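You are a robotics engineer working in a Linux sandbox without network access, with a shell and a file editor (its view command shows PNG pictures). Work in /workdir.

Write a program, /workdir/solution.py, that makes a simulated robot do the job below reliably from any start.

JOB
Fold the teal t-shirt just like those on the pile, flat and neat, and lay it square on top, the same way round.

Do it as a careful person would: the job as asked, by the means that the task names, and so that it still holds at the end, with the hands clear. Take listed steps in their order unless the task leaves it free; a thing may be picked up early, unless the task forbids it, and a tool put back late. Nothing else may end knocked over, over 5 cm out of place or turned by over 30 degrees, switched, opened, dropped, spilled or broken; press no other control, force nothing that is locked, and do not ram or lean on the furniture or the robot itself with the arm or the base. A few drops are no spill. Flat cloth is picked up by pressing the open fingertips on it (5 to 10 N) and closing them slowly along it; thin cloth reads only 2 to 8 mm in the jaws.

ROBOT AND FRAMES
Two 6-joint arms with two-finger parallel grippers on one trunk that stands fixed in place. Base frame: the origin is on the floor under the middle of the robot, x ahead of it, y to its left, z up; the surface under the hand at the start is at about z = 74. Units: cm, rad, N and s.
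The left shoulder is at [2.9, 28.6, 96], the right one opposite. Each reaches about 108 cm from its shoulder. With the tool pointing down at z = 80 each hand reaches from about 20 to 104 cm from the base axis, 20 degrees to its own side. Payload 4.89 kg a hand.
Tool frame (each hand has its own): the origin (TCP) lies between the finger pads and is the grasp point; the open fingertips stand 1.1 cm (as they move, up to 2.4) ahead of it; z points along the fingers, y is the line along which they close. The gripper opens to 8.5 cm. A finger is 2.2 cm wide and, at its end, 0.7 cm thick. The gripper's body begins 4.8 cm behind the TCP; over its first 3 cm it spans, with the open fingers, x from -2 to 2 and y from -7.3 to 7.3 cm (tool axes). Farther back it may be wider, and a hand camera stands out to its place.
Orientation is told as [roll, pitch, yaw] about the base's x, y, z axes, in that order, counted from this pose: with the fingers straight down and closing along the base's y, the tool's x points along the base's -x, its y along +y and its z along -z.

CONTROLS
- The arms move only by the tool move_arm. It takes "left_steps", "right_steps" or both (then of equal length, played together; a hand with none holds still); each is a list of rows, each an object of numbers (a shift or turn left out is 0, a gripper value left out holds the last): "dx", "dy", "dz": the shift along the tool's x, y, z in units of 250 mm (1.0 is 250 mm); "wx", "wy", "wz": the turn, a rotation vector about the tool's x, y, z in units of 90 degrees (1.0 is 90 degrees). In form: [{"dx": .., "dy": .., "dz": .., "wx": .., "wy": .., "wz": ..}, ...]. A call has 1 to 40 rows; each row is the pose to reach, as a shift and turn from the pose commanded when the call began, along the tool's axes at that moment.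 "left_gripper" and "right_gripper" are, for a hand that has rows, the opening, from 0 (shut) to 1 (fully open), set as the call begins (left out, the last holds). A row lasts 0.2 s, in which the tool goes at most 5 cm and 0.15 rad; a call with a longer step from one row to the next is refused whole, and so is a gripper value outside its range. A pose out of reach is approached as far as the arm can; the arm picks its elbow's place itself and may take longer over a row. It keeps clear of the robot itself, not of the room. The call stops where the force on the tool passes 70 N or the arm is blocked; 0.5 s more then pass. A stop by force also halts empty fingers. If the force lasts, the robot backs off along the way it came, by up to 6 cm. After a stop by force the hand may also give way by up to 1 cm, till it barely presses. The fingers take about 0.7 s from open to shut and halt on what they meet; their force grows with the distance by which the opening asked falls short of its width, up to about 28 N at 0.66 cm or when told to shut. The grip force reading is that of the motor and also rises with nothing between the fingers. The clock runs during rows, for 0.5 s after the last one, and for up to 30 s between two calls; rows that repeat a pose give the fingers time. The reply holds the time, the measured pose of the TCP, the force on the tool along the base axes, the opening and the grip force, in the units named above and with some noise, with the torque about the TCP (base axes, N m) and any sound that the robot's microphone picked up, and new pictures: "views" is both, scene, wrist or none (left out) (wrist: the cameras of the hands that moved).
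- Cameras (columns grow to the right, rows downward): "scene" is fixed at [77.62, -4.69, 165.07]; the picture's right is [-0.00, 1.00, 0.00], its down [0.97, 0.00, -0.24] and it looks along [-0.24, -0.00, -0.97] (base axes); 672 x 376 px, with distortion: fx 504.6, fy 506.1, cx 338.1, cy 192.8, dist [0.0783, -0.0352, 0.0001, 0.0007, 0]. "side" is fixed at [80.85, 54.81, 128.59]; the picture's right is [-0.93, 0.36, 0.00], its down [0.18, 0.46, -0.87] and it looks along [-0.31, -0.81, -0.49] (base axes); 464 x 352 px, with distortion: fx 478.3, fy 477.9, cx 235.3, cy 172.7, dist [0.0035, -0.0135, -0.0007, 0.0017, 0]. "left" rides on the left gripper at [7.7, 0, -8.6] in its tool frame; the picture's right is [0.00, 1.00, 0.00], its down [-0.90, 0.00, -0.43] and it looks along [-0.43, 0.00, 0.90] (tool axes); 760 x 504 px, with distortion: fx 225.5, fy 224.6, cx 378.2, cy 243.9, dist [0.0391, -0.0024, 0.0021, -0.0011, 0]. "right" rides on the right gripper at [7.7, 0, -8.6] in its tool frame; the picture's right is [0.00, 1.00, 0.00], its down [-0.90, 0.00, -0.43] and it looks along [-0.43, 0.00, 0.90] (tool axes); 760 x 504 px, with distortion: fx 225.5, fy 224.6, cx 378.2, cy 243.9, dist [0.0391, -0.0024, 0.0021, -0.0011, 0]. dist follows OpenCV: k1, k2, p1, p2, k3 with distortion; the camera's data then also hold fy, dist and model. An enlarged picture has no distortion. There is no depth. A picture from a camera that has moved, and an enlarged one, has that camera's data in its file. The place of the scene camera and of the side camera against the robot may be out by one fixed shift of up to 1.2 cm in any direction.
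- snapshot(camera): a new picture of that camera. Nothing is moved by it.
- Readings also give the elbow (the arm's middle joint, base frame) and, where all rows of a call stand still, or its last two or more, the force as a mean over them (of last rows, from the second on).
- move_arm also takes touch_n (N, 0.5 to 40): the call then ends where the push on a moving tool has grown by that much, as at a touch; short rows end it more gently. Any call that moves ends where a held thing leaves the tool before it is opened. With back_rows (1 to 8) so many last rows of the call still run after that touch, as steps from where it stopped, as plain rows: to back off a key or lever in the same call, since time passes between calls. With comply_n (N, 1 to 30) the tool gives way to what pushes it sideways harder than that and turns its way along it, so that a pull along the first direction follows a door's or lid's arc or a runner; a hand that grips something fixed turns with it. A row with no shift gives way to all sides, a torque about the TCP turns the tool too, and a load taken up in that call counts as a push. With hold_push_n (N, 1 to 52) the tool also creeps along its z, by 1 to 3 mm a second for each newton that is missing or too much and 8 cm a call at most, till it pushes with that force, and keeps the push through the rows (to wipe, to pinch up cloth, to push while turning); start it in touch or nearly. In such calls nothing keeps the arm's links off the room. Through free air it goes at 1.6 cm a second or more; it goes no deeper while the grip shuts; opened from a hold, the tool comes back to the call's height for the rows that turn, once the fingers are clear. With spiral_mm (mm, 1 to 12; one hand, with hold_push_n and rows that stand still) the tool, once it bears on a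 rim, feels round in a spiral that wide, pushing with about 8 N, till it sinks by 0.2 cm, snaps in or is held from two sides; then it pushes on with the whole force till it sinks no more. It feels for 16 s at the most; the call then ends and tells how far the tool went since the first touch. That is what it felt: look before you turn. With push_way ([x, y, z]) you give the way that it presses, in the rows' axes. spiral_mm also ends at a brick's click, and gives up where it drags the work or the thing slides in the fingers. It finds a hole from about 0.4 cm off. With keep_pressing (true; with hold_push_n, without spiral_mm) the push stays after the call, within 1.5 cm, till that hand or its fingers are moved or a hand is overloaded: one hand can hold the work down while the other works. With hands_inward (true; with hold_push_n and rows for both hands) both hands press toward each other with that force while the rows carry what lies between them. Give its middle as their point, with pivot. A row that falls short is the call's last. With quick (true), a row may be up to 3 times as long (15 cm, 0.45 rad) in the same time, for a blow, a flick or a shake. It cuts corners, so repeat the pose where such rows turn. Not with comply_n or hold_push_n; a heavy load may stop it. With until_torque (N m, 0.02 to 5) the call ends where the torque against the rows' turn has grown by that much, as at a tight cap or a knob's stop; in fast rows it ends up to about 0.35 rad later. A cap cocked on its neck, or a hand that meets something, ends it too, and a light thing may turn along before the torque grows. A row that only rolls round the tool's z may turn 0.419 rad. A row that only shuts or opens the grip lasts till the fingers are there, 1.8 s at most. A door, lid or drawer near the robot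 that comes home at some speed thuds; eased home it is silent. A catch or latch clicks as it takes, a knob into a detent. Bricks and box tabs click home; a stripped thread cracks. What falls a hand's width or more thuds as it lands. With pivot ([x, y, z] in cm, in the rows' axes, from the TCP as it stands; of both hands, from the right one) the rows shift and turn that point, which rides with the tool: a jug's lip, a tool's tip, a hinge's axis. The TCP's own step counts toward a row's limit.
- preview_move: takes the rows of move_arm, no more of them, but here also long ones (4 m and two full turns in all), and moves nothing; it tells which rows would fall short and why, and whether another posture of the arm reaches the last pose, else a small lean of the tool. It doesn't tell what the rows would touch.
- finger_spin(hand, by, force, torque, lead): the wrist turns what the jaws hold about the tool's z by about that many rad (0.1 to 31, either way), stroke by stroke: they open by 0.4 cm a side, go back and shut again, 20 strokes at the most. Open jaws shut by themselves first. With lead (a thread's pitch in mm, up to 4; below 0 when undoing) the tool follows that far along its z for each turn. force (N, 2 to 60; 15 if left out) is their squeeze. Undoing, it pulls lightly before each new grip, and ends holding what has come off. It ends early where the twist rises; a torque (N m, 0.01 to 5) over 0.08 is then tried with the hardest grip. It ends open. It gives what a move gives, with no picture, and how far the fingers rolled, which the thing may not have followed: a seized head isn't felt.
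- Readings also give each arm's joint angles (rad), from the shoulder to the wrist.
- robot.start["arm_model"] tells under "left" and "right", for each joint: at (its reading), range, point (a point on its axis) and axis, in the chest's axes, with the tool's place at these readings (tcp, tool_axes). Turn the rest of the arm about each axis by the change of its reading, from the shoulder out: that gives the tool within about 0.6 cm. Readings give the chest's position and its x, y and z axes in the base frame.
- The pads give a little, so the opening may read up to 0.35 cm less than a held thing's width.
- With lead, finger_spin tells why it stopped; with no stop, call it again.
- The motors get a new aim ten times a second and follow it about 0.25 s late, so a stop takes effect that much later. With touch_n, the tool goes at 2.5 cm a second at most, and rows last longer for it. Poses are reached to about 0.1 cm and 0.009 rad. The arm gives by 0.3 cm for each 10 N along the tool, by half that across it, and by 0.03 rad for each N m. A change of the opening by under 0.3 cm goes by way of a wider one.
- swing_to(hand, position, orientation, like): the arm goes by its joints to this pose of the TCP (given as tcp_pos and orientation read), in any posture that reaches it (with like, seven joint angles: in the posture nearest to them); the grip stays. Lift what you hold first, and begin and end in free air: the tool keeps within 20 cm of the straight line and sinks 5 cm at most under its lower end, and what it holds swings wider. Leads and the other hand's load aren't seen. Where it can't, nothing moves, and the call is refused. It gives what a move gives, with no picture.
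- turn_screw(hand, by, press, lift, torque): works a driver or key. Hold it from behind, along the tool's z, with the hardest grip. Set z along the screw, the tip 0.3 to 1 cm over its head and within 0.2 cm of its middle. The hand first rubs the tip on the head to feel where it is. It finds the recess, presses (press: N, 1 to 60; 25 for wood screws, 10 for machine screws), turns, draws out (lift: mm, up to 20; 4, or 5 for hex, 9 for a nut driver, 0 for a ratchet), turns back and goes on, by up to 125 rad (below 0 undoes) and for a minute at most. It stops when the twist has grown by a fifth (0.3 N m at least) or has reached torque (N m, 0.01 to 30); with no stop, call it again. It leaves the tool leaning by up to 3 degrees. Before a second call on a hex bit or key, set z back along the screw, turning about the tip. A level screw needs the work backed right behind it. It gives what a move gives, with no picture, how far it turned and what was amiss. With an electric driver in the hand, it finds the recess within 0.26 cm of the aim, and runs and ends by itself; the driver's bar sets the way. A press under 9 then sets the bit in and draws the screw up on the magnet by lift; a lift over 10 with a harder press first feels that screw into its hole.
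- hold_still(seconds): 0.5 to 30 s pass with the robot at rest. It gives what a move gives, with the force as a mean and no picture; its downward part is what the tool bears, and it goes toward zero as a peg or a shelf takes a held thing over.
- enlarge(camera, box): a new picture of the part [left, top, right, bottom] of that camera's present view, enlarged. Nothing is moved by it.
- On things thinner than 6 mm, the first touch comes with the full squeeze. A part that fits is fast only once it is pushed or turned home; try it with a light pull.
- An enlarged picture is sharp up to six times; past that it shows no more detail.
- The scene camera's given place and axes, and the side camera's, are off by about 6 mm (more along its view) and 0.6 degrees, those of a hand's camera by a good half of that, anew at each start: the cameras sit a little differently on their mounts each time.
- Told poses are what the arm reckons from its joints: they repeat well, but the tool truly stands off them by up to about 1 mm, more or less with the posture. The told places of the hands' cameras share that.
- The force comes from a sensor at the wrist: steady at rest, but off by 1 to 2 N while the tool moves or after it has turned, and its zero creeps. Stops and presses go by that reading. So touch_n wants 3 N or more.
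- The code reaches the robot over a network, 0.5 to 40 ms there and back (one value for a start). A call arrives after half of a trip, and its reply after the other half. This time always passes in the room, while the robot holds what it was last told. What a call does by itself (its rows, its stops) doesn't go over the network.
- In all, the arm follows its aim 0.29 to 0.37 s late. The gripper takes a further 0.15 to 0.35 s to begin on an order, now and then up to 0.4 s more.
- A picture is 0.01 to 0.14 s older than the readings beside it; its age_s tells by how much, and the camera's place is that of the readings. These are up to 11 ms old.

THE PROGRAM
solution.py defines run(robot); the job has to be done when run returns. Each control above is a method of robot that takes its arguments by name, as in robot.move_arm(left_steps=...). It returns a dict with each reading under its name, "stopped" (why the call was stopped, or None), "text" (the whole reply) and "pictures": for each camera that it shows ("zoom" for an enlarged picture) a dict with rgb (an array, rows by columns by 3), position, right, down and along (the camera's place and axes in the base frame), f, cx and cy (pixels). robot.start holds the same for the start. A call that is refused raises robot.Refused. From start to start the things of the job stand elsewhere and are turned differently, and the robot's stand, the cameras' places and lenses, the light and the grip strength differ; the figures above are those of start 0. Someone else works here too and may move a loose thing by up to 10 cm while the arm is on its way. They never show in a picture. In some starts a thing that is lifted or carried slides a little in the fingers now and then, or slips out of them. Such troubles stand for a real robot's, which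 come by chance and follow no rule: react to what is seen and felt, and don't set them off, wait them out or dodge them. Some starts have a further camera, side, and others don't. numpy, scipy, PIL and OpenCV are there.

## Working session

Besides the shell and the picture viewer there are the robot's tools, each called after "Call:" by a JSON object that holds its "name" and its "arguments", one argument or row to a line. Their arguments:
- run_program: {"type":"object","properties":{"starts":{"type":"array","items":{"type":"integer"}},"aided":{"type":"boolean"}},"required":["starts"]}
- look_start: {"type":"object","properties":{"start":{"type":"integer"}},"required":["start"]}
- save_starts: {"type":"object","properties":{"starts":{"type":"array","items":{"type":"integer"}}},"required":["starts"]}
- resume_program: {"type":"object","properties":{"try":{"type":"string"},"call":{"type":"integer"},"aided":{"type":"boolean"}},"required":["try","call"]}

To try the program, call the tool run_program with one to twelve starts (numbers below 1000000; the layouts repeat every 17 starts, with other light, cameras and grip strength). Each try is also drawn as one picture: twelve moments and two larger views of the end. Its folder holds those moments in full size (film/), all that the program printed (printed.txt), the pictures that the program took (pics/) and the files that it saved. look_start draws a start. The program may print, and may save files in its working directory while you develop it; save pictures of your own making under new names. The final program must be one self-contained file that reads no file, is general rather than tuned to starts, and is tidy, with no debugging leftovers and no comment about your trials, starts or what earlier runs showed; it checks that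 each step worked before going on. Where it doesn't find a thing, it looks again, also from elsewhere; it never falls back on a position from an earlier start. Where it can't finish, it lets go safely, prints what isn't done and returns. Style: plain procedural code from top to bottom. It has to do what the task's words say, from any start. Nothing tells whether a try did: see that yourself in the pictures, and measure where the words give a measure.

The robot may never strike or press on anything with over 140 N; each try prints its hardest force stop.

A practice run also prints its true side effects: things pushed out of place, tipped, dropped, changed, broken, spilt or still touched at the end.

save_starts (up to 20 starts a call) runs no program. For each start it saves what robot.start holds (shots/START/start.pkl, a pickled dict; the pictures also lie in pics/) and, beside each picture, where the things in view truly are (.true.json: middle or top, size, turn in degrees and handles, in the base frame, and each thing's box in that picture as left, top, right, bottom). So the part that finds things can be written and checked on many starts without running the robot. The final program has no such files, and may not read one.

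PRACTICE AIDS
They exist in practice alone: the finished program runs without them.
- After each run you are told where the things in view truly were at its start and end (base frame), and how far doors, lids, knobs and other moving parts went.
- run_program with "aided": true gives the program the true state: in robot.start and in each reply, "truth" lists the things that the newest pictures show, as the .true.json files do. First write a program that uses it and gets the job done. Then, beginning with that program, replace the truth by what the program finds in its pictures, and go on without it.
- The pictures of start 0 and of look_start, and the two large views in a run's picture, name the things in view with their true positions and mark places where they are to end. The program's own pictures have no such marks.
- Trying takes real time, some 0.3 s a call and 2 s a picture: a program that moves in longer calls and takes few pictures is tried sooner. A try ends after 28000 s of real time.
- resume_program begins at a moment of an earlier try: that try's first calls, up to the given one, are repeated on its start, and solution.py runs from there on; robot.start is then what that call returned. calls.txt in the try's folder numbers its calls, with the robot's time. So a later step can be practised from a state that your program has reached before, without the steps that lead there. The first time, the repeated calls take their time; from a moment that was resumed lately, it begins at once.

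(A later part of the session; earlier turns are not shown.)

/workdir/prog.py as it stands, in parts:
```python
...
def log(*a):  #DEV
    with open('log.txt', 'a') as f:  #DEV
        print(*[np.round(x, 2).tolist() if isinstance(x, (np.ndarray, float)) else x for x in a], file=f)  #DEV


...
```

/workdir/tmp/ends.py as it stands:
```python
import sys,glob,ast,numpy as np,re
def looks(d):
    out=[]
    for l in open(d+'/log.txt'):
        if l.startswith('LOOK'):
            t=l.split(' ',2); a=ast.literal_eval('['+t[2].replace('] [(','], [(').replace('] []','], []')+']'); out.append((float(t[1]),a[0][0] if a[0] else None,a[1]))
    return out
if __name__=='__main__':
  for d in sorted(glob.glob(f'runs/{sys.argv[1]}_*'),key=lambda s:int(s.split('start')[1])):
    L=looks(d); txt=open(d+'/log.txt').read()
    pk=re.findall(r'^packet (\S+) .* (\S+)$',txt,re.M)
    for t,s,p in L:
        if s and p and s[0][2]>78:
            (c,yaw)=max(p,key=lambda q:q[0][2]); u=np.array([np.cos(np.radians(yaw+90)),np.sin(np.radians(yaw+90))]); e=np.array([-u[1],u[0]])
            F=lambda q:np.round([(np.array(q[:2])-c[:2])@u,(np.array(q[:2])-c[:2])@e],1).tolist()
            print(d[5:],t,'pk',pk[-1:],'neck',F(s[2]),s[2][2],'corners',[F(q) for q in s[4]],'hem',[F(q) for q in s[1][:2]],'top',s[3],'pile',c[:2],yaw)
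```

```bash
cd /workdir && cat > tmp/brief.py <<'EOF'
import sys,re,ast
# brief.py run start [t0 t1] [moves]
d=f'runs/{sys.argv[1]}_start{sys.argv[2]}'
t0=float(sys.argv[3]) if len(sys.argv)>3 else 0
t1=float(sys.argv[4]) if len(sys.argv)>4 else 1e9
mv=len(sys.argv)>5
t=0
for l in open(d+'/log.txt'):
    l=l.rstrip()
    m=re.match(r't=([\d.]+)',l)
    if m: t=float(m.group(1))
    if not t0<=t<=t1 or l.startswith('PREVIEW'): continue
    if m:
        if mv or not re.match(r't=[\d.]+\s+\(',l): print(l[:230])
    elif l.startswith('LOOK'):
        if mv: print(l[:12])
    elif l.startswith(('collar','follow')): pass
    elif l.startswith('flat'): print('%.0f'%t,l[:24])
    else: print('%.0f'%t,l[:110])
EOF
python3 tmp/brief.py 027 91 186 209 m; echo; python3 tmp/brief.py 027 94 140 600 | head -70; echo; python3 tmp/brief.py 027 97 140 230 m | head -50
```

```text
t=188.5  ('l', [51.99, 15.05, 116.41], [-0.1, -0.7, -0.4], 3.47, 0.0) ('r', [52.0, -15.01, 116.35], [1.0, -1.6, -0.9], 3.56, 0.2)
LOOK 188.5 [
188 hem 1.81 [42.63, 19.55] [0.13, -0.99] 1135.5
188 end [14.13, -17.55] [-0.79, 0.61]
188 PINCH ('left', [57.3, -16.3], -0.65)
t=190.8  left hand out of reach, approached as far as the arm can: row 7 (row 7: the arm would meet the other arm; short by 3.1 cm and 0.052 rad) ('l', [55.48, -4.78, 96.79], [0.7, -1.6, -0.2], 5.17, 0.1)
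t=191.6  left hand out of reach, approached as far as the arm can: row 1 (row 1: the arm would meet the other arm; short by 4.0 cm and 0.035 rad) ('l', [55.49, -4.77, 96.79], [0.2, -2.1, -0.3], 5.17, 0.0)
t=192.4  left hand out of reach, approached as far as the arm can: row 1 (row 1: the arm would meet the other arm; short by 4.0 cm and 0.035 rad) ('l', [55.49, -4.77, 96.79], [0.2, -1.9, -0.3], 5.17, 0.1)
t=193.3  left hand out of reach, approached as far as the arm can: row 1 (row 1: the arm would meet the other arm; short by 4.0 cm and 0.035 rad) ('l', [55.49, -4.77, 96.79], [0.7, -1.7, -0.5], 5.17, 0.2)
t=194.7  ('l', [55.5, -4.77, 96.8], [0.3, -1.7, 0.1], 0.0, 18.0)
t=196.1  ('l', [55.5, -4.77, 96.79], [0.4, -1.9, -0.4], 3.47, 0.1)
t=198.1  ('l', [52.07, 15.02, 116.41], [-0.4, -1.3, -0.2], 3.47, 0.1) ('r', [51.98, -15.06, 116.33], [0.6, -1.1, -0.5], 3.56, 0.0)
LOOK 198.1 [
198 hem 1.86 [42.2, 19.6] [0.12, -0.99] 1132.28
198 end [14.33, -17.37] [-0.82, 0.57]
198 PINCH ('left', [57.5, -16.2], -0.61)
t=200.3  left hand out of reach, approached as far as the arm can: row 7 (row 7: the arm would meet the other arm; short by 3.1 cm and 0.035 rad) ('l', [55.51, -4.72, 96.65], [-0.1, -1.7, 0.2], 5.2, 0.0)
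t=201.1  left hand out of reach, approached as far as the arm can: row 1 (row 1: the arm would meet the other arm; short by 3.8 cm and 0.035 rad) ('l', [55.5, -4.79, 96.59], [0.2, -1.8, -0.1], 5.2, 0.0)
t=201.9  left hand out of reach, approached as far as the arm can: row 1 (row 1: the arm would meet the other arm; short by 4.0 cm and 0.035 rad) ('l', [55.5, -4.77, 96.6], [0.5, -1.9, -0.2], 5.2, 0.2)
t=202.7  left hand out of reach, approached as far as the arm can: row 1 (row 1: the arm would meet the other arm; short by 4.0 cm and 0.035 rad) ('l', [55.5, -4.77, 96.59], [0.3, -1.7, 0.0], 5.2, 0.1)
t=204.3  ('l', [55.5, -4.77, 96.59], [0.8, -1.7, -0.3], 0.0, 17.5)
t=205.6  ('l', [55.5, -4.77, 96.59], [0.3, -2.2, -0.2], 3.47, 0.1)
t=207.6  ('l', [51.99, 15.03, 116.43], [0.3, -1.7, 0.0], 3.47, 0.0) ('r', [51.99, -15.05, 116.32], [0.5, -1.4, 0.0], 3.56, 0.1)
LOOK 207.6 [
208 hem 1.76 [42.36, 19.59] [0.12, -0.99] 1134.25
208 end [14.35, -17.4] [-0.82, 0.58]
208 PINCH ('left', [57.5, -16.2], -0.61)

145 PILE [77.78, 37.5] -109.36 18.1 21.91 4.03 [-0.01, -4.6]
151 packet 22.1 [9.61, 9.65, 9.75, 9.85, 9.9, 10.0] [9.03, 8.92, 8.98, 8.87, 8.92, 8.71] 19.03
165 DROP lay_on_pile 1 ['left']
169 AGAIN
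181 tail 29.82
181 PINCH ('left', [53.4, 0.4], -0.49)
202 tail 41.72
202 PINCH ('right', [38.0, -16.2], 0.09)
t=213.5 stopped in row 1 (right hand): the force on the tool changed by as muc ('l', [58.05, 21.18, 114.36], [-0.2, -1.0, -0.4], 0.31, 14.0) ('r', [57.91, -21.28, 114.3], [-0.2, 1.2, -0.5], 0.27, 43.7)
221 hem 0.74 [62.4, -2.64] [-0.99, 0.11] 1007.03
226 hem 0.74 [62.65, -3.23] [-0.99, 0.11] 1021.19
226 flat 32.16 -0.14 -0.14 [
226 PINCH ('left', [63.1, 11.1], -1.68) ('right', [59.7, -16.7], 1.46)
t=236.8 stopped in row 1 (right hand): the force on the tool changed by as muc ('l', [39.99, 14.69, 120.37], [0.4, -1.2, 0.0], 0.31, 43.5) ('r', [39.96, -14.78, 120.47], [-0.2, 0.8, 0.2], 0.48, 43.3)
247 hem 0.59 [70.75, 0.05] [-1.0, -0.03] 1284.31
247 flat 40.88 -0.09 -0.09 [
247 PINCH ('left', [36.8, 16.2], 0.12) ('right', [44.5, -21.0], 0.12)
t=255.3 stopped in row 2 (left hand): the force on the tool changed by as much ('l', [36.51, 18.72, 77.62], [0.5, -2.8, 0.0], 0.27, 44.0) ('r', [44.69, -23.37, 77.57], [-0.1, 1.2, 0.3], 0.31, 44.0)
259 hem 0.76 [69.38, 0.34] [-1.0, -0.01] 1262.72
259 flat 39.03 -0.14 -0.1 [1
259 PINCH ('left', [66.8, 14.8], -1.46) ('right', [70.0, -13.0], 1.69)
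276 hem 0.32 [74.62, 1.11] [-1.0, -0.09] 1282.41
276 flat 39.56 -0.04 -0.02 [
276 PINCH ('left', [41.5, 18.0], 0.11) ('right', [71.5, 16.0], 0.11)
291 side [8.53, 8.39, 8.79, 8.81, 8.95, 8.93, 8.89, 8.84, 8.78, 8.72, 8.68, 8.75, 8.8, 8.97, 9.13, 9.14, 9.07, 8.8
291 PINCH ('right', [49.2, -22.8], 0.11) ('left', [74.2, -13.5], 0.11)
305 side [7.41, 7.86, 8.21, 8.34, 8.45, 8.52, 8.52, 8.56, 8.56, 8.58, 8.57, 8.56, 8.51, 8.38, 8.57, 8.67, 8.65, 8.
305 PINCH ('left', [74.9, 8.8], -1.46) ('right', [75.8, -4.2], 1.68)
322 PILE [77.81, 37.41] -109.18 18.16 22.0 4.03 [0.02, -4.63]
327 packet 21.06 [9.34, 9.39, 9.4, 9.61, 9.68, 9.64] [8.26, 8.44, 8.42, 8.64, 8.71, 8.61] 18.74
347 HANG 8.94 -7.39 20.88 [[[88.0, 34.1, 92.2], [90.0, 31.8, 82.7]]]
347 LEAN 0.65
360 END [2.4, -0.54] -0.78 0.15 1.08 -0.02
360 AGAIN
t=373.3 stopped in row 27 (left hand): the force on the tool changed by as muc ('l', [80.7, 36.44, 81.27], [-0.2, 0.1, 2.0], 3.57, 0.4)
373 PINCH ('left', [80.6, 36.4], 0.0)
394 tail 36.97
394 PINCH ('right', [38.1, -11.5], -0.07)
414 tail 43.12
414 PINCH ('left', [47.6, 16.7], -0.19)
t=423.9 stopped in row 2 (right hand): the force on the tool changed by as muc ('l', [57.98, 23.54, 114.34], [0.0, -1.8, 0.1], 0.27, 43.5) ('r', [58.03, -23.53, 114.39], [0.2, 2.0, -0.2], 0.37, 43.5)
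431 hem 3.4 [59.89, -1.46] [-0.97, -0.23] 915.81
431 PINCH ('left', [56.7, 7.0], -1.01)
t=445.3 stopped in row 1 (right hand): the force on the tool changed by as muc ('l', [58.04, 19.12, 114.4], [0.0, -1.3, -0.2], 0.37, 7.4) ('r', [58.02, -19.2, 114.45], [0.6, 1.1, -0.7], 0.37, 43.3)
453 hem 4.33 [56.21, -2.73] [-0.95, -0.3] 923.94
453 end [-10.82, -23.13] [0.5, 0.87]
453 PINCH ('left', [35.6, -18.6], 1.05)
474 tail 38.23
474 PINCH ('right', [38.5, -12.8], 0.33)
t=489.0 stopped in row 1 (right hand): the force on the tool changed by as muc ('l', [57.96, 20.66, 114.43], [0.1, -1.7, -0.6], 0.44, 11.7) ('r', [58.0, -20.69, 114.3], [0.9, 2.2, -0.7], 0.48, 8.3)
496 hem 3.11 [49.81, 1.03] [-0.92, 0.39] 660.31
496 PINCH ('right', [44.1, -20.2], 0.74)
t=510.8 stopped in row 1 (right hand): the force on the tool changed by as muc ('l', [58.08, 22.54, 114.35], [0.0, -1.5, -0.1], 0.41, 10.3) ('r', [58.0, -22.46, 114.48], [-1.0, 1.8, -0.3], 0.37, 7.6)
519 hem 3.04 [32.12, 0.8] [1.0, 0.04] 802.78
519 end [-7.39, -26.1] [0.33, 0.95]
519 PINCH ('left', [34.4, -18.8], -1.9)

t=143.8  ('l', [73.22, 1.35, 76.77], [1.1, 7.3, 11.0], 3.55, 1.8) ('r', [73.96, -11.94, 76.66], [3.0, 1.1, 13.1], 3.55, 2.0)
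t=144.8  ('l', [71.54, 1.29, 76.84], [4.6, 6.2, 12.4], 0.29, 35.1) ('r', [72.42, -11.94, 76.81], [7.7, 3.1, 14.7], 0.45, 34.9)
t=149.6  ('l', [36.05, 0.21, 78.51], [1.6, 5.7, 3.5], 0.29, 34.9) ('r', [35.9, -12.89, 78.42], [5.9, 2.1, -0.6], 0.4, 35.3)
t=151.1  ('l', [36.04, 0.2, 78.51], [1.2, 5.9, 2.9], 3.01, 0.0) ('r', [35.9, -12.87, 78.46], [5.5, 1.5, -0.6], 3.01, 0.1)
t=154.7  ('l', [72.86, 28.56, 110.72], [1.0, -0.5, -0.4], 3.47, 0.0)
LOOK 154.7 [
155 PILE [70.09, 28.43] -73.16 18.32 22.15 4.0 [-0.16, -4.69]
t=159.4  ('l', [51.83, 14.97, 116.53], [0.7, -0.6, -0.2], 3.47, 0.2) ('r', [52.06, -14.83, 116.35], [-0.3, 0.5, -0.3], 3.47, 0.0)
LOOK 159.4 [
159 packet 21.55 [9.65, 9.51, 9.76, 9.79, 9.69, 9.6] [8.39, 8.07, 8.21, 8.18, 8.09, 7.79] 18.21
t=163.3  ('l', [60.98, 9.74, 98.55], [-0.6, -8.8, -2.5], 3.47, 0.1) ('r', [61.08, -22.27, 98.39], [2.4, 1.2, 0.4], 3.47, 0.0)
t=165.2  ('l', [55.56, 3.75, 86.88], [-1.5, -7.9, -1.9], 4.4, 0.1) ('r', [55.32, -16.18, 86.72], [1.7, 0.8, 2.6], 4.4, 0.1)
t=167.6  ('l', [50.39, 0.03, 77.72], [-1.4, -8.3, -2.4], 4.4, 0.2) ('r', [49.78, -12.74, 77.63], [2.1, 1.2, 3.0], 4.4, 0.1)
t=174.2  ('l', [51.34, 0.65, 76.88], [-2.8, -10.3, 3.9], 0.8, 32.8) ('r', [50.71, -13.32, 76.7], [-0.2, 2.4, 7.8], 0.83, 14.7)
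t=177.5  ('l', [38.78, 0.92, 102.25], [0.8, -8.0, -3.2], 0.72, 30.5) ('r', [39.31, -14.29, 102.16], [4.5, 3.7, 0.0], 0.77, 11.1)
t=181.7  ('l', [74.8, 38.0, 99.52], [2.6, -8.4, -3.8], 0.72, 30.0) ('r', [79.57, 23.2, 98.89], [5.6, 6.2, -1.7], 0.72, 10.3)
182 DROP lay_on_pile 2 ['left', 'right']
t=183.7  ('l', [74.81, 38.01, 99.52], [2.2, -6.1, -3.3], 4.99, 0.1) ('r', [79.62, 23.2, 98.84], [6.1, 3.5, -1.6], 5.04, 0.0)
t=185.6  ('l', [74.81, 38.01, 99.52], [2.6, -6.1, -3.5], 0.0, 28.1) ('r', [79.62, 23.2, 98.84], [6.1, 3.6, -1.4], 0.0, 28.6)
186 AGAIN
t=189.8  ('l', [51.8, 14.98, 116.54], [1.1, -0.9, -0.1], 3.47, 0.0) ('r', [52.07, -14.85, 116.31], [-0.2, 0.4, -0.3], 3.47, 0.0)
LOOK 189.8 [
t=191.1  ('l', [51.04, 14.98, 116.39], [0.7, 0.0, 0.1], 3.47, 0.0) ('r', [51.33, -14.86, 116.26], [0.3, 0.8, 0.1], 3.47, 0.0)
LOOK 191.1 [
191 hem 9.16 [83.69, 46.01] [0.15, -0.99] 271.94
t=194.1  ('l', [91.23, 38.44, 104.8], [0.7, -0.9, 0.5], 3.47, 0.1) ('r', [44.93, -35.87, 104.47], [-0.8, 0.4, 0.2], 3.47, 0.1)
LOOK 194.1 [
t=196.9  ('l', [51.76, 14.96, 116.5], [0.5, 0.4, -0.1], 3.47, 0.0) ('r', [52.03, -14.87, 116.31], [-0.7, 0.5, 0.0], 3.47, 0.0)
LOOK 196.9 [
t=198.3  ('l', [51.11, 14.97, 116.41], [1.2, 0.1, -0.6], 3.47, 0.0) ('r', [51.34, -14.87, 116.24], [-0.1, 0.9, -0.7], 3.47, 0.1)
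LOOK 198.3 [
198 hem 9.14 [84.13, 45.98] [0.11, -0.99] 272.66
t=201.2  ('l', [91.2, 38.37, 104.77], [0.8, -0.5, 0.0], 3.47, 0.0) ('r', [44.95, -35.89, 104.47], [0.1, 0.3, 0.4], 3.47, 0.1)
LOOK 201.2 [
t=204.3  ('l', [51.79, 14.93, 116.51], [1.0, -0.1, -0.4], 3.47, 0.1) ('r', [51.99, -14.81, 116.29], [-0.6, 0.4, -0.3], 3.47, 0.2)
LOOK 204.3 [
t=205.6  ('l', [51.11, 14.92, 116.43], [0.4, -0.2, 0.3], 3.47, 0.0) ('r', [51.35, -14.89, 116.25], [-0.2, 0.6, -0.6], 3.47, 0.0)
LOOK 205.6 [
206 hem 9.09 [83.61, 45.99] [0.15, -0.99] 270.91
t=208.5  ('l', [91.23, 38.39, 104.76], [0.6, -0.8, 0.9], 3.47, 0.1) ('r', [44.9, -35.88, 104.48], [-0.5, 0.1, 0.3], 3.47, 0.1)
LOOK 208.5 [
t=211.6  ('l', [51.8, 14.91, 116.49], [1.5, 0.1, -0.3], 3.47, 0.1) ('r', [52.07, -14.82, 116.36], [-0.4, 0.6, -0.4], 3.47, 0.0)
LOOK 211.6 [
t=212.9  ('l', [51.09, 14.92, 116.36], [0.3, -0.3, -0.3], 3.47, 0.0) ('r', [51.34, -14.88, 116.25], [0.2, 0.8, -0.5], 3.47, 0.1)
LOOK 212.9 [
213 hem 9.23 [83.33, 46.01] [0.17, -0.98] 272.66
t=215.8  ('l', [91.21, 38.49, 104.8], [1.1, -1.2, 0.6], 3.47, 0.2) ('r', [44.92, -35.93, 104.52], [-0.6, 0.2, 0.4], 3.47, 0.1)
LOOK 215.8 [
t=219.6  ('l', [51.92, 14.89, 116.48], [0.8, -0.3, 0.1], 3.47, 0.1) ('r', [52.03, -14.85, 116.33], [-0.5, 0.3, 0.0], 3.47, 0.1)
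LOOK 219.6 [
```

```bash
cd /workdir && grep -n '70\b\|70\.0\|passed' runs/027_start94/log.txt | grep stopped | cut -c1-260; python3 tmp/brief.py 027 94 165 182 m | cut -c1-200; python3 tmp/brief.py 027 94 519 600 m | cut -c1-200; for s in 85 86 88 92 98 99 100; do echo "== $s"; python3 tmp/brief.py 027 $s | grep -v 'PINCH\|stopped in row\|side\|hem \|flat\|PILE\|end \[' | cut -c1-120 | tr '\n' '|'; echo; done
```

```text
56:t=80.2 stopped in row 1 (right hand): the force on the tool passed its limit  ('l', [38.97, 19.44, 76.7], [3.1, 5.7, 0.1], 0.31, 43.8) ('r', [37.88, -19.73, 76.67], [1.3, -0.6, -3.9], 0.24, 44.2)
t=165.3  ('l', [38.14, 4.84, 102.8], [4.3, 2.5, -0.4], 0.71, 36.3) ('r', [39.97, -10.85, 102.71], [-0.7, 4.6, 5.0], 0.82, 18.4)
165 DROP lay_on_pile 1 ['left']
t=167.2  ('l', [38.19, 4.96, 102.79], [4.1, 6.1, -0.9], 5.03, 0.1)
t=169.1  ('l', [38.19, 4.96, 102.79], [4.3, 6.1, -1.0], 0.0, 35.7)
169 AGAIN
t=172.4  ('l', [45.06, 36.04, 104.37], [-0.7, 0.0, 0.1], 3.47, 0.0)
t=179.1  ('r', [38.86, -24.03, 79.86], [-0.4, 0.8, 1.0], 0.75, 16.8)
t=180.7  ('l', [46.0, 13.97, 108.37], [-0.7, 0.7, 0.5], 3.47, 0.0)
LOOK 180.7 [
181 tail 29.82
181 PINCH ('left', [53.4, 0.4], -0.49)
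t=519.1  ('l', [51.88, 14.98, 116.41], [-3.3, -5.7, 1.9], 3.54, 0.1) ('r', [52.08, -15.04, 116.4], [0.0, -0.1, -2.1], 3.57, 0.2)
LOOK 519.1 [
519 hem 3.04 [32.12, 0.8] [1.0, 0.04] 802.78
519 end [-7.39, -26.1] [0.33, 0.95]
519 PINCH ('left', [34.4, -18.8], -1.9)
t=523.7  ('l', [34.2, -18.5, 76.24], [-5.7, -12.0, 9.4], 5.24, 2.0)
t=527.3  ('l', [34.32, -18.58, 76.6], [-3.7, -12.5, 16.9], 0.48, 43.6)
t=531.1  ('l', [44.86, 12.3, 82.43], [-5.8, -12.5, 4.7], 0.48, 43.9)
t=532.4  ('l', [44.86, 12.3, 82.43], [-5.8, -12.6, 4.3], 3.43, 0.0)
t=537.3  ('l', [44.98, 36.16, 104.57], [-2.6, -6.0, 2.0], 3.47, 0.0) ('r', [44.91, -35.99, 104.46], [0.6, 0.2, -3.3], 3.57, 0.1)
== 85
10 variant 0 [-0.34, 0.43, -0.44] {'attempts': 3, 'limit': 520, 'drop': [['drag_out', 1, ['left'], 0.4], ['lay_by|28 DROP drag_out 1 ['left']|57 tail 42.69|116 tail 46.0|173 tail 44.79|240 tail 40.45|362 packet 20.85 [8.94, 8.98, 9.02, 9.31, 9.35, 9.64] [8.59, 8.54, 8.33, 8.22, 8.18, 8.12] 18.26|382 HANG 8.83 -7.28 20.67 [[[84.3, 36.5, 92.3], [87.0, 36.1, 82.0]]]|382 LEAN 0.65|397 END [0.09, 0.28] -0.83 0.6 1.12 0.01|414 END [0.11, 0.42] -0.95 0.66 1.12 0.01|
== 86
12 variant 1 [0.28, 0.09, 0.36] {'attempts': 3, 'limit': 520, 'reject': 1}|33 tail 42.52|162 packet 22.46 [9.76, 9.56, 9.28, 9.25, 9.22, 9.13] [8.43, 8.46, 8.49, 8.5, 8.3, 8.31] 18.26|181 HANG 9.52 -8.11 22.32 [[[79.5, 44.6, 93.8], [82.4, 45.3, 81.9]]]|181 LEAN 0.65|195 END [0.42, 1.27] 0.03 1.96 1.11 0.02|195 AGAIN|228 tail 39.95|288 tail 43.15|340 tail 35.31|359 tail 42.23|381 tail 40.78|458 tail 39.15|576 packet 21.14 [10.24, 10.06, 10.09, 10.11, 9.9, 9.93] [9.24, 9.45, 9.43, 9.4, 9.37, 9.34] 19.69|594 HANG 9.03 -7.48 21.06 [[[79.0, 44.4, 91.8], [81.0, 45.0, 80.2]]]|594 LEAN 0.65|608 END [2.56, 0.73] -0.47 2.7 1.09 -0.03|635 END [2.61, 0.8] -0.47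 2.54 1.05 -0.01|t=641.1  right hand out of reach, approached as far as the arm can: row 15 (row 15: joint 3 at its end (1 is at the shou|t=642.0  right hand out of reach, approached as far as the arm can: row 1 (row 1: joint 3 at its end (1 is at the should|t=642.8  right hand out of reach, approached as far as the arm can: row 1 (row 1: joint 3 at its end (1 is at the should|
== 88
10 variant 3 [-0.19, -0.08, -0.1] {'attempts': 3, 'limit': 520, 'drop': [['lift_and_stretch', 1, ['right'], 0.8],|33 tail 41.49|45 DROP lift_and_stretch 1 ['right']|57 tail 41.67|186 packet 22.14 [9.56, 9.42, 9.23, 9.21, 9.26, 9.28] [9.03, 8.92, 8.89, 8.85, 8.77, 8.81] 18.64|206 HANG 9.49 -7.94 21.98 [[[81.9, 24.4, 92.5], [84.2, 23.0, 81.2]]]|206 LEAN 0.65|218 END [2.1, 0.67] 0.3 2.17 1.04 0.06|235 END [2.18, 0.82] 0.32 2.18 1.04 0.07|
== 92
10 variant 7 [-0.31, -0.23, 0.74] {'attempts': 3, 'limit': 520, 'drop': [['fold_over', 3, ['right'], 0.45]]}|32 tail 41.34|143 DROP fold_over 3 ['right']|155 packet 34.68 [11.9, 13.83, 8.58, 8.33, 8.27, 8.2] [7.55, 8.17, 8.56, 8.75, 9.0, 9.06] 22.95|155 AGAIN|173 tail 31.22|192 tail 40.79|250 tail 36.25|268 tail 41.62|323 tail 41.21|382 tail 43.5|520 packet 21.85 [8.78, 8.97, 9.15, 9.12, 9.06, 9.13] [8.51, 8.43, 8.49, 8.31, 8.09, 8.29] 17.66|539 HANG 9.25 -7.7 21.51 [[[76.4, 37.0, 92.8], [78.0, 34.8, 81.4]]]|539 LEAN 0.65|552 END [1.05, 0.6] -0.4 1.53 1.08 -0.06|570 END [1.16, 0.76] -0.52 1.33 1.07 -0.06|
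== 98
13 variant 13 [-0.12, -0.38, 0.82] {'attempts': 3, 'limit': 520, 'drop': [['lay_on_pile', 3, ['right'], 0.5]]}|36 tail 41.68|154 packet 22.53 [9.83, 9.78, 10.0, 9.95, 9.82, 9.94] [9.89, 9.89, 9.58, 9.47, 9.44, 9.52] 20.16|172 HANG 9.66 -8.11 22.33 [[[71.7, 30.6, 93.3], [73.6, 29.2, 81.3]]]|172 LEAN 0.65|174 DROP lay_on_pile 3 ['right']|178 AGAIN|190 tail 28.67|210 tail 40.32|360 packet 21.96 [8.8, 8.61, 8.44, 8.5, 8.81, 8.85] [9.97, 10.13, 10.06, 9.89, 9.72, 9.66] 18.98|379 HANG 9.41 -7.86 21.81 [[[71.7, 30.7, 92.8], [74.1, 30.8, 81.7]]]|379 LEAN 0.65|393 END [1.61, 0.76] 0.52 2.57 1.1 0.03|410 END [1.77, 0.79] 0.59 2.37 1.07 0.04|
== 99
10 variant 14 [0.17, 0.17, 0.03] {'attempts': 3, 'limit': 520, 'reject': 1}|35 tail 41.77|179 packet 22.29 [9.67, 9.69, 9.71, 9.48, 9.46, 9.27] [9.34, 9.07, 9.11, 9.28, 9.26, 9.03] 19.05|198 HANG 9.55 -8.0 22.09 [[[68.6, 50.5, 92.9], [69.8, 49.9, 81.5]]]|198 LEAN 0.65|212 END [1.75, 0.93] -0.51 2.03 1.09 -0.0|212 AGAIN|247 tail 37.67|266 tail 42.72|322 tail 40.36|375 tail 39.97|506 packet 22.76 [9.72, 9.85, 9.79, 9.69, 9.6, 9.25] [9.31, 9.14, 9.04, 9.02, 8.97, 8.96] 19.16|524 HANG 9.82 -8.27 22.64 [[[68.8, 50.6, 93.8], [71.7, 49.3, 82.2]]]|524 LEAN 0.65|538 END [2.45, 1.33] -1.28 1.81 1.03 -0.08|555 END [2.47, 1.4] -1.32 1.64 1.05 -0.08|
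== 100
10 variant 15 [0.26, 0.39, 0.11] {'attempts': 3, 'limit': 520, 'drop': [['lay_on_pile', 2, ['left', 'right'], 0.6|31 tail 41.95|146 packet 23.78 [9.9, 10.21, 10.49, 10.74, 11.09, 11.14] [9.66, 9.64, 9.74, 9.76, 9.71, 9.7] 20.96|165 DROP lay_on_pile 2 ['left', 'right']|169 AGAIN|189 tail 35.23|210 tail 44.46|270 tail 46.97|330 tail 41.91|446 packet 23.48 [10.13, 10.32, 10.58, 10.58, 10.36, 10.12] [9.25, 9.43, 9.43, 9.65, 9.65, 9.38] 20.24|465 HANG 10.22 -8.67 23.45 [[[69.3, 47.3, 94.1], [71.6, 45.7, 81.7]]]|465 LEAN 0.65|t=470.2  right hand out of reach, approached as far as the arm can: row 1 (row 1: the arm would meet the other arm; shor|t=471.7  right hand out of reach, approached as far as the arm can: row 1 (row 1: the arm would meet the other arm; shor|480 END [1.61, 2.01] -0.47 2.54 1.09 -0.1|498 END [1.7, 2.12] -0.4 2.33 1.06 -0.09|
```

```bash
cd /workdir && cat tmp/fin.py | head -30; python3 tmp/ends.py 027
```

```text
import glob,cv2,sys; sys.path.insert(0,'/workdir')
from vis import *
ims=[]
for spec in sys.argv[1].split(','):
  for d in sorted(glob.glob(f'runs/{spec}'),key=lambda s:int(s.split('start')[1])):
    for i in eval(sys.argv[2]) if len(sys.argv)>2 else [-1]:
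        f=sorted(glob.glob(d+'/pics/*zoom.png'))[i]
        im=cv2.imread(f)[:,:,::-1].copy(); h,w=im.shape[:2]; S=int(sys.argv[4]) if len(sys.argv)>4 else 440
        im=cv2.resize(im,(int(w*S/h),S),interpolation=cv2.INTER_AREA)
        g=im.astype(float); im=np.clip(g*(150/np.median(g[...,1])),0,255).astype(np.uint8)
        cv2.putText(im,d[5:],(5,22),0,0.7,(255,0,0),2); ims.append(im)
sheet(ims,int(sys.argv[3]) if len(sys.argv)>3 else 4,'tmp/a.png')
027_start85 397.0 pk [('20.85', '18.26')] neck [8.5, 0.3] 78.4 corners [[-11.9, 8.6], [-11.1, -8.2], [8.6, -7.9], [7.1, 10.1]] hem [[7.7, 6.0], [6.4, -2.5]] top 81.9 pile [74.4, 35.5] -89.0
027_start85 414.5 pk [('20.85', '18.26')] neck [8.6, 0.2] 78.5 corners [[-12.1, 8.6], [-11.1, -8.4], [8.6, -7.9], [7.1, 10.1]] hem [[7.7, 6.1], [6.4, -2.5]] top 81.4 pile [74.4, 35.5] -89.0
027_start85 420.4 pk [('20.85', '18.26')] neck [8.6, 0.2] 78.5 corners [[-12.1, 8.6], [-11.1, -8.4], [8.6, -7.9], [7.1, 10.1]] hem [[7.7, 6.1], [6.4, -2.5]] top 81.4 pile [74.4, 35.5] -89.0
027_start86 195.4 pk [('21.14', '19.69')] neck [10.4, 0.6] 78.3 corners [[-10.6, 9.6], [-11.4, -7.3], [10.3, -7.3], [9.6, 9.5]] hem [[5.4, 5.2], [4.9, -1.7]] top 81.8 pile [69.0, 39.6] -66.0
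027_start86 607.9 pk [('21.14', '19.69')] neck [11.3, -0.2] 78.3 corners [[-10.0, 10.2], [-10.5, -8.4], [9.6, -9.6], [10.1, 9.3]] hem [[7.1, 7.9], [6.1, -4.5]] top 81.4 pile [69.0, 39.6] -66.0
027_start86 634.6 pk [('21.14', '19.69')] neck [11.5, -0.3] 78.2 corners [[-10.0, 10.2], [-10.2, -8.7], [9.8, -9.7], [10.4, 9.2]] hem [[7.3, 7.8], [6.2, -4.6]] top 81.0 pile [79.7, 44.9] -64.0
027_start86 642.8 pk [('21.14', '19.69')] neck [11.5, -0.3] 78.2 corners [[-10.0, 10.2], [-10.2, -8.7], [9.8, -9.7], [10.4, 9.2]] hem [[7.3, 7.8], [6.2, -4.6]] top 81.0 pile [79.7, 44.9] -64.0
027_start88 218.0 pk [('22.14', '18.64')] neck [10.2, 0.5] 78.3 corners [[-10.5, -8.8], [10.6, -8.5], [7.6, 10.4], [-11.2, 9.4]] hem [[7.6, 7.8], [6.1, -3.0]] top 81.4 pile [72.0, 29.8] -122.0
027_start88 235.4 pk [('22.14', '18.64')] neck [10.2, 0.5] 78.3 corners [[-10.9, -8.9], [10.7, -8.4], [7.6, 10.4], [-11.3, 9.4]] hem [[7.5, 7.6], [6.1, -3.0]] top 81.1 pile [72.0, 29.8] -122.0
027_start88 240.7 pk [('22.14', '18.64')] neck [10.2, 0.5] 78.3 corners [[-10.9, -8.9], [10.7, -8.4], [7.6, 10.4], [-11.3, 9.4]] hem [[7.5, 7.6], [6.1, -3.0]] top 81.1 pile [72.0, 29.8] -122.0
027_start90 189.8 pk [('20.69', '20.47')] neck [10.2, -1.3] 78.3 corners [[-9.8, 10.4], [-10.4, -9.6], [8.9, -11.2], [9.4, 8.2]] hem [[8.2, 6.3], [7.9, -5.2]] top 81.9 pile [68.2, 44.5] -87.0
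027_start92 552.5 pk [('21.85', '17.66')] neck [9.2, -1.3] 78.3 corners [[-10.5, -8.5], [8.6, -8.3], [9.4, 7.7], [-11.0, 9.0]] hem [[5.3, 4.8], [6.5, -6.2]] top 82.3 pile [66.5, 40.9] -114.0
027_start92 570.0 pk [('21.85', '17.66')] neck [9.2, -1.4] 78.3 corners [[-11.5, -7.5], [8.7, -8.4], [9.3, 7.6], [-11.0, 9.0]] hem [[5.4, 4.7], [6.4, -6.1]] top 81.9 pile [66.5, 40.9] -114.0
027_start92 575.4 pk [('21.85', '17.66')] neck [9.2, -1.4] 78.3 corners [[-11.5, -7.5], [8.7, -8.4], [9.3, 7.6], [-11.0, 9.0]] hem [[5.4, 4.7], [6.4, -6.1]] top 81.9 pile [66.5, 40.9] -114.0
027_start94 359.7 pk [('21.06', '18.74')] neck [8.3, -1.2] 79.2 corners [[-10.7, -8.1], [9.4, -6.7], [8.2, 10.7], [-10.3, 9.1]] hem [[9.3, 8.2], [8.4, -6.0]] top 81.9 pile [77.8, 37.1] -110.0
027_start97 194.1 pk [('21.55', '18.21')] neck [12.1, 1.6] 74.2 corners [[6.8, 13.4], [3.5, -5.8], [15.0, -6.1], [15.7, 10.0]] hem [[9.1, 9.9], [10.2, -6.6]] top 85.8 pile [70.5, 28.4] -73.0
027_start97 201.2 pk [('21.55', '18.21')] neck [12.1, 1.6] 74.2 corners [[6.8, 13.4], [3.5, -5.8], [15.0, -6.1], [15.7, 10.0]] hem [[9.1, 9.9], [10.2, -6.6]] top 85.8 pile [70.5, 28.4] -73.0
027_start97 208.5 pk [('21.55', '18.21')] neck [12.1, 1.6] 74.2 corners [[6.8, 13.4], [3.5, -5.8], [15.0, -6.1], [15.7, 10.0]] hem [[9.1, 9.9], [10.2, -6.6]] top 85.8 pile [70.5, 28.4] -73.0
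027_start97 215.8 pk [('21.55', '18.21')] neck [12.1, 1.6] 74.2 corners [[6.8, 13.4], [3.5, -5.8], [15.0, -6.1], [15.7, 10.0]] hem [[9.1, 9.9], [10.2, -6.6]] top 85.8 pile [70.5, 28.4] -73.0
027_start97 224.7 pk [('21.55', '18.21')] neck [12.1, 1.6] 74.2 corners [[6.8, 13.4], [3.5, -5.8], [15.0, -6.1], [15.7, 10.0]] hem [[9.1, 9.9], [10.2, -6.6]] top 85.8 pile [70.5, 28.4] -73.0
027_start97 233.8 pk [('21.55', '18.21')] neck [12.1, 1.6] 74.2 corners [[6.8, 13.4], [3.5, -5.8], [15.0, -6.1], [15.7, 10.0]] hem [[9.1, 9.9], [10.2, -6.6]] top 85.8 pile [70.5, 28.4] -73.0
027_start97 241.8 pk [('21.55', '18.21')] neck [12.1, 1.6] 74.2 corners [[6.8, 13.4], [3.5, -5.8], [15.0, -6.1], [15.7, 10.0]] hem [[9.1, 9.9], [10.2, -6.6]] top 85.8 pile [70.5, 28.4] -73.0
027_start97 249.2 pk [('21.55', '18.21')] neck [12.1, 1.6] 74.2 corners [[6.8, 13.4], [3.5, -5.8], [15.0, -6.1], [15.7, 10.0]] hem [[9.1, 9.9], [10.2, -6.6]] top 85.8 pile [70.5, 28.4] -73.0
027_start97 257.3 pk [('21.55', '18.21')] neck [12.1, 1.6] 74.2 corners [[6.8, 13.4], [3.5, -5.8], [15.0, -6.1], [15.7, 10.0]] hem [[9.1, 9.9], [10.2, -6.6]] top 85.8 pile [70.5, 28.4] -73.0
027_start97 265.3 pk [('21.55', '18.21')] neck [12.1, 1.6] 74.2 corners [[6.8, 13.4], [3.5, -5.8], [15.0, -6.1], [15.7, 10.0]] hem [[9.1, 9.9], [10.2, -6.6]] top 85.8 pile [70.5, 28.4] -73.0
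027_start97 273.3 pk [('21.55', '18.21')] neck [12.1, 1.6] 74.2 corners [[6.8, 13.4], [3.5, -5.8], [15.0, -6.1], [15.7, 10.0]] hem [[9.1, 9.9], [10.2, -6.6]] top 85.8 pile [70.5, 28.4] -73.0
027_start97 280.8 pk [('21.55', '18.21')] neck [12.1, 1.6] 74.2 corners [[6.8, 13.4], [3.5, -5.8], [15.0, -6.1], [15.7, 10.0]] hem [[9.1, 9.9], [10.2, -6.6]] top 85.8 pile [70.5, 28.4] -73.0
027_start97 289.7 pk [('21.55', '18.21')] neck [12.1, 1.6] 74.2 corners [[6.8, 13.4], [3.5, -5.8], [15.0, -6.1], [15.7, 10.0]] hem [[9.1, 9.9], [10.2, -6.6]] top 85.8 pile [70.5, 28.4] -73.0
027_start97 298.7 pk [('21.55', '18.21')] neck [12.1, 1.6] 74.2 corners [[6.8, 13.4], [3.5, -5.8], [15.0, -6.1], [15.7, 10.0]] hem [[9.1, 9.9], [10.2, -6.6]] top 85.8 pile [70.5, 28.4] -73.0
027_start97 306.1 pk [('21.55', '18.21')] neck [12.1, 1.6] 74.2 corners [[6.8, 13.4], [3.5, -5.8], [15.0, -6.1], [15.7, 10.0]] hem [[9.1, 9.9], [10.2, -6.6]] top 85.8 pile [70.5, 28.4] -73.0
027_start98 393.1 pk [('21.96', '18.98')] neck [9.9, 0.6] 78.3 corners [[-11.3, -9.1], [9.2, -9.5], [8.8, 9.1], [-11.5, 8.1]] hem [[6.1, 5.4], [4.6, -4.0]] top 81.7 pile [60.9, 33.8] -105.0
027_start98 410.2 pk [('21.96', '18.98')] neck [10.0, 0.6] 78.3 corners [[-11.5, -9.2], [9.2, -9.5], [8.8, 9.1], [-11.6, 8.3]] hem [[6.1, 5.4], [4.8, -4.0]] top 81.4 pile [60.9, 33.8] -105.0
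027_start98 416.7 pk [('21.96', '18.98')] neck [10.0, 0.6] 78.3 corners [[-11.5, -9.2], [9.2, -9.5], [8.8, 9.1], [-11.6, 8.3]] hem [[6.1, 5.4], [4.8, -4.0]] top 81.4 pile [60.9, 33.8] -105.0
027_start99 212.5 pk [('22.76', '19.16')] neck [10.1, -0.5] 78.3 corners [[-10.5, 9.4], [-11.1, -8.8], [8.8, -9.4], [8.8, 9.2]] hem [[7.5, 6.1], [5.1, -3.6]] top 81.4 pile [57.2, 50.1] -90.0
027_start99 538.2 pk [('22.76', '19.16')] neck [10.2, -1.0] 78.3 corners [[-11.4, -8.8], [8.2, -9.9], [10.3, 9.0], [-11.2, 9.6]] hem [[5.6, 7.2], [5.9, -4.2]] top 81.9 pile [57.2, 50.1] -90.0
027_start99 555.2 pk [('22.76', '19.16')] neck [10.2, -1.1] 78.3 corners [[-11.6, -8.9], [8.3, -9.9], [10.3, 8.9], [-11.3, 9.5]] hem [[5.6, 7.2], [5.9, -4.2]] top 81.5 pile [57.2, 50.1] -90.0
027_start99 561.5 pk [('22.76', '19.16')] neck [10.2, -1.1] 78.3 corners [[-11.6, -8.9], [8.3, -9.9], [10.3, 8.9], [-11.3, 9.5]] hem [[5.6, 7.2], [5.9, -4.2]] top 81.5 pile [57.2, 50.1] -90.0
027_start100 480.3 pk [('23.48', '20.24')] neck [10.9, -0.4] 78.3 corners [[-11.9, -7.7], [9.2, -9.2], [10.3, 9.5], [-10.8, 10.3]] hem [[5.8, 7.2], [5.0, -4.5]] top 81.5 pile [57.3, 48.7] -100.0
027_start100 497.6 pk [('23.48', '20.24')] neck [10.9, -0.4] 78.3 corners [[-12.3, -7.8], [9.3, -9.3], [10.3, 9.4], [-11.0, 10.4]] hem [[5.8, 7.2], [5.0, -4.6]] top 80.9 pile [57.3, 48.7] -100.0
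027_start100 503.0 pk [('23.48', '20.24')] neck [10.9, -0.4] 78.3 corners [[-12.3, -7.8], [9.3, -9.3], [10.3, 9.4], [-11.0, 10.4]] hem [[5.8, 7.2], [5.0, -4.6]] top 80.9 pile [57.3, 48.7] -100.0
```

```bash
cd /workdir && python3 tmp/fin.py '027_start85,027_start86,027_start88,027_start92,027_start98,027_start99,027_start100' '[-2,-1]' 4 330
```

```text
(no output)
```

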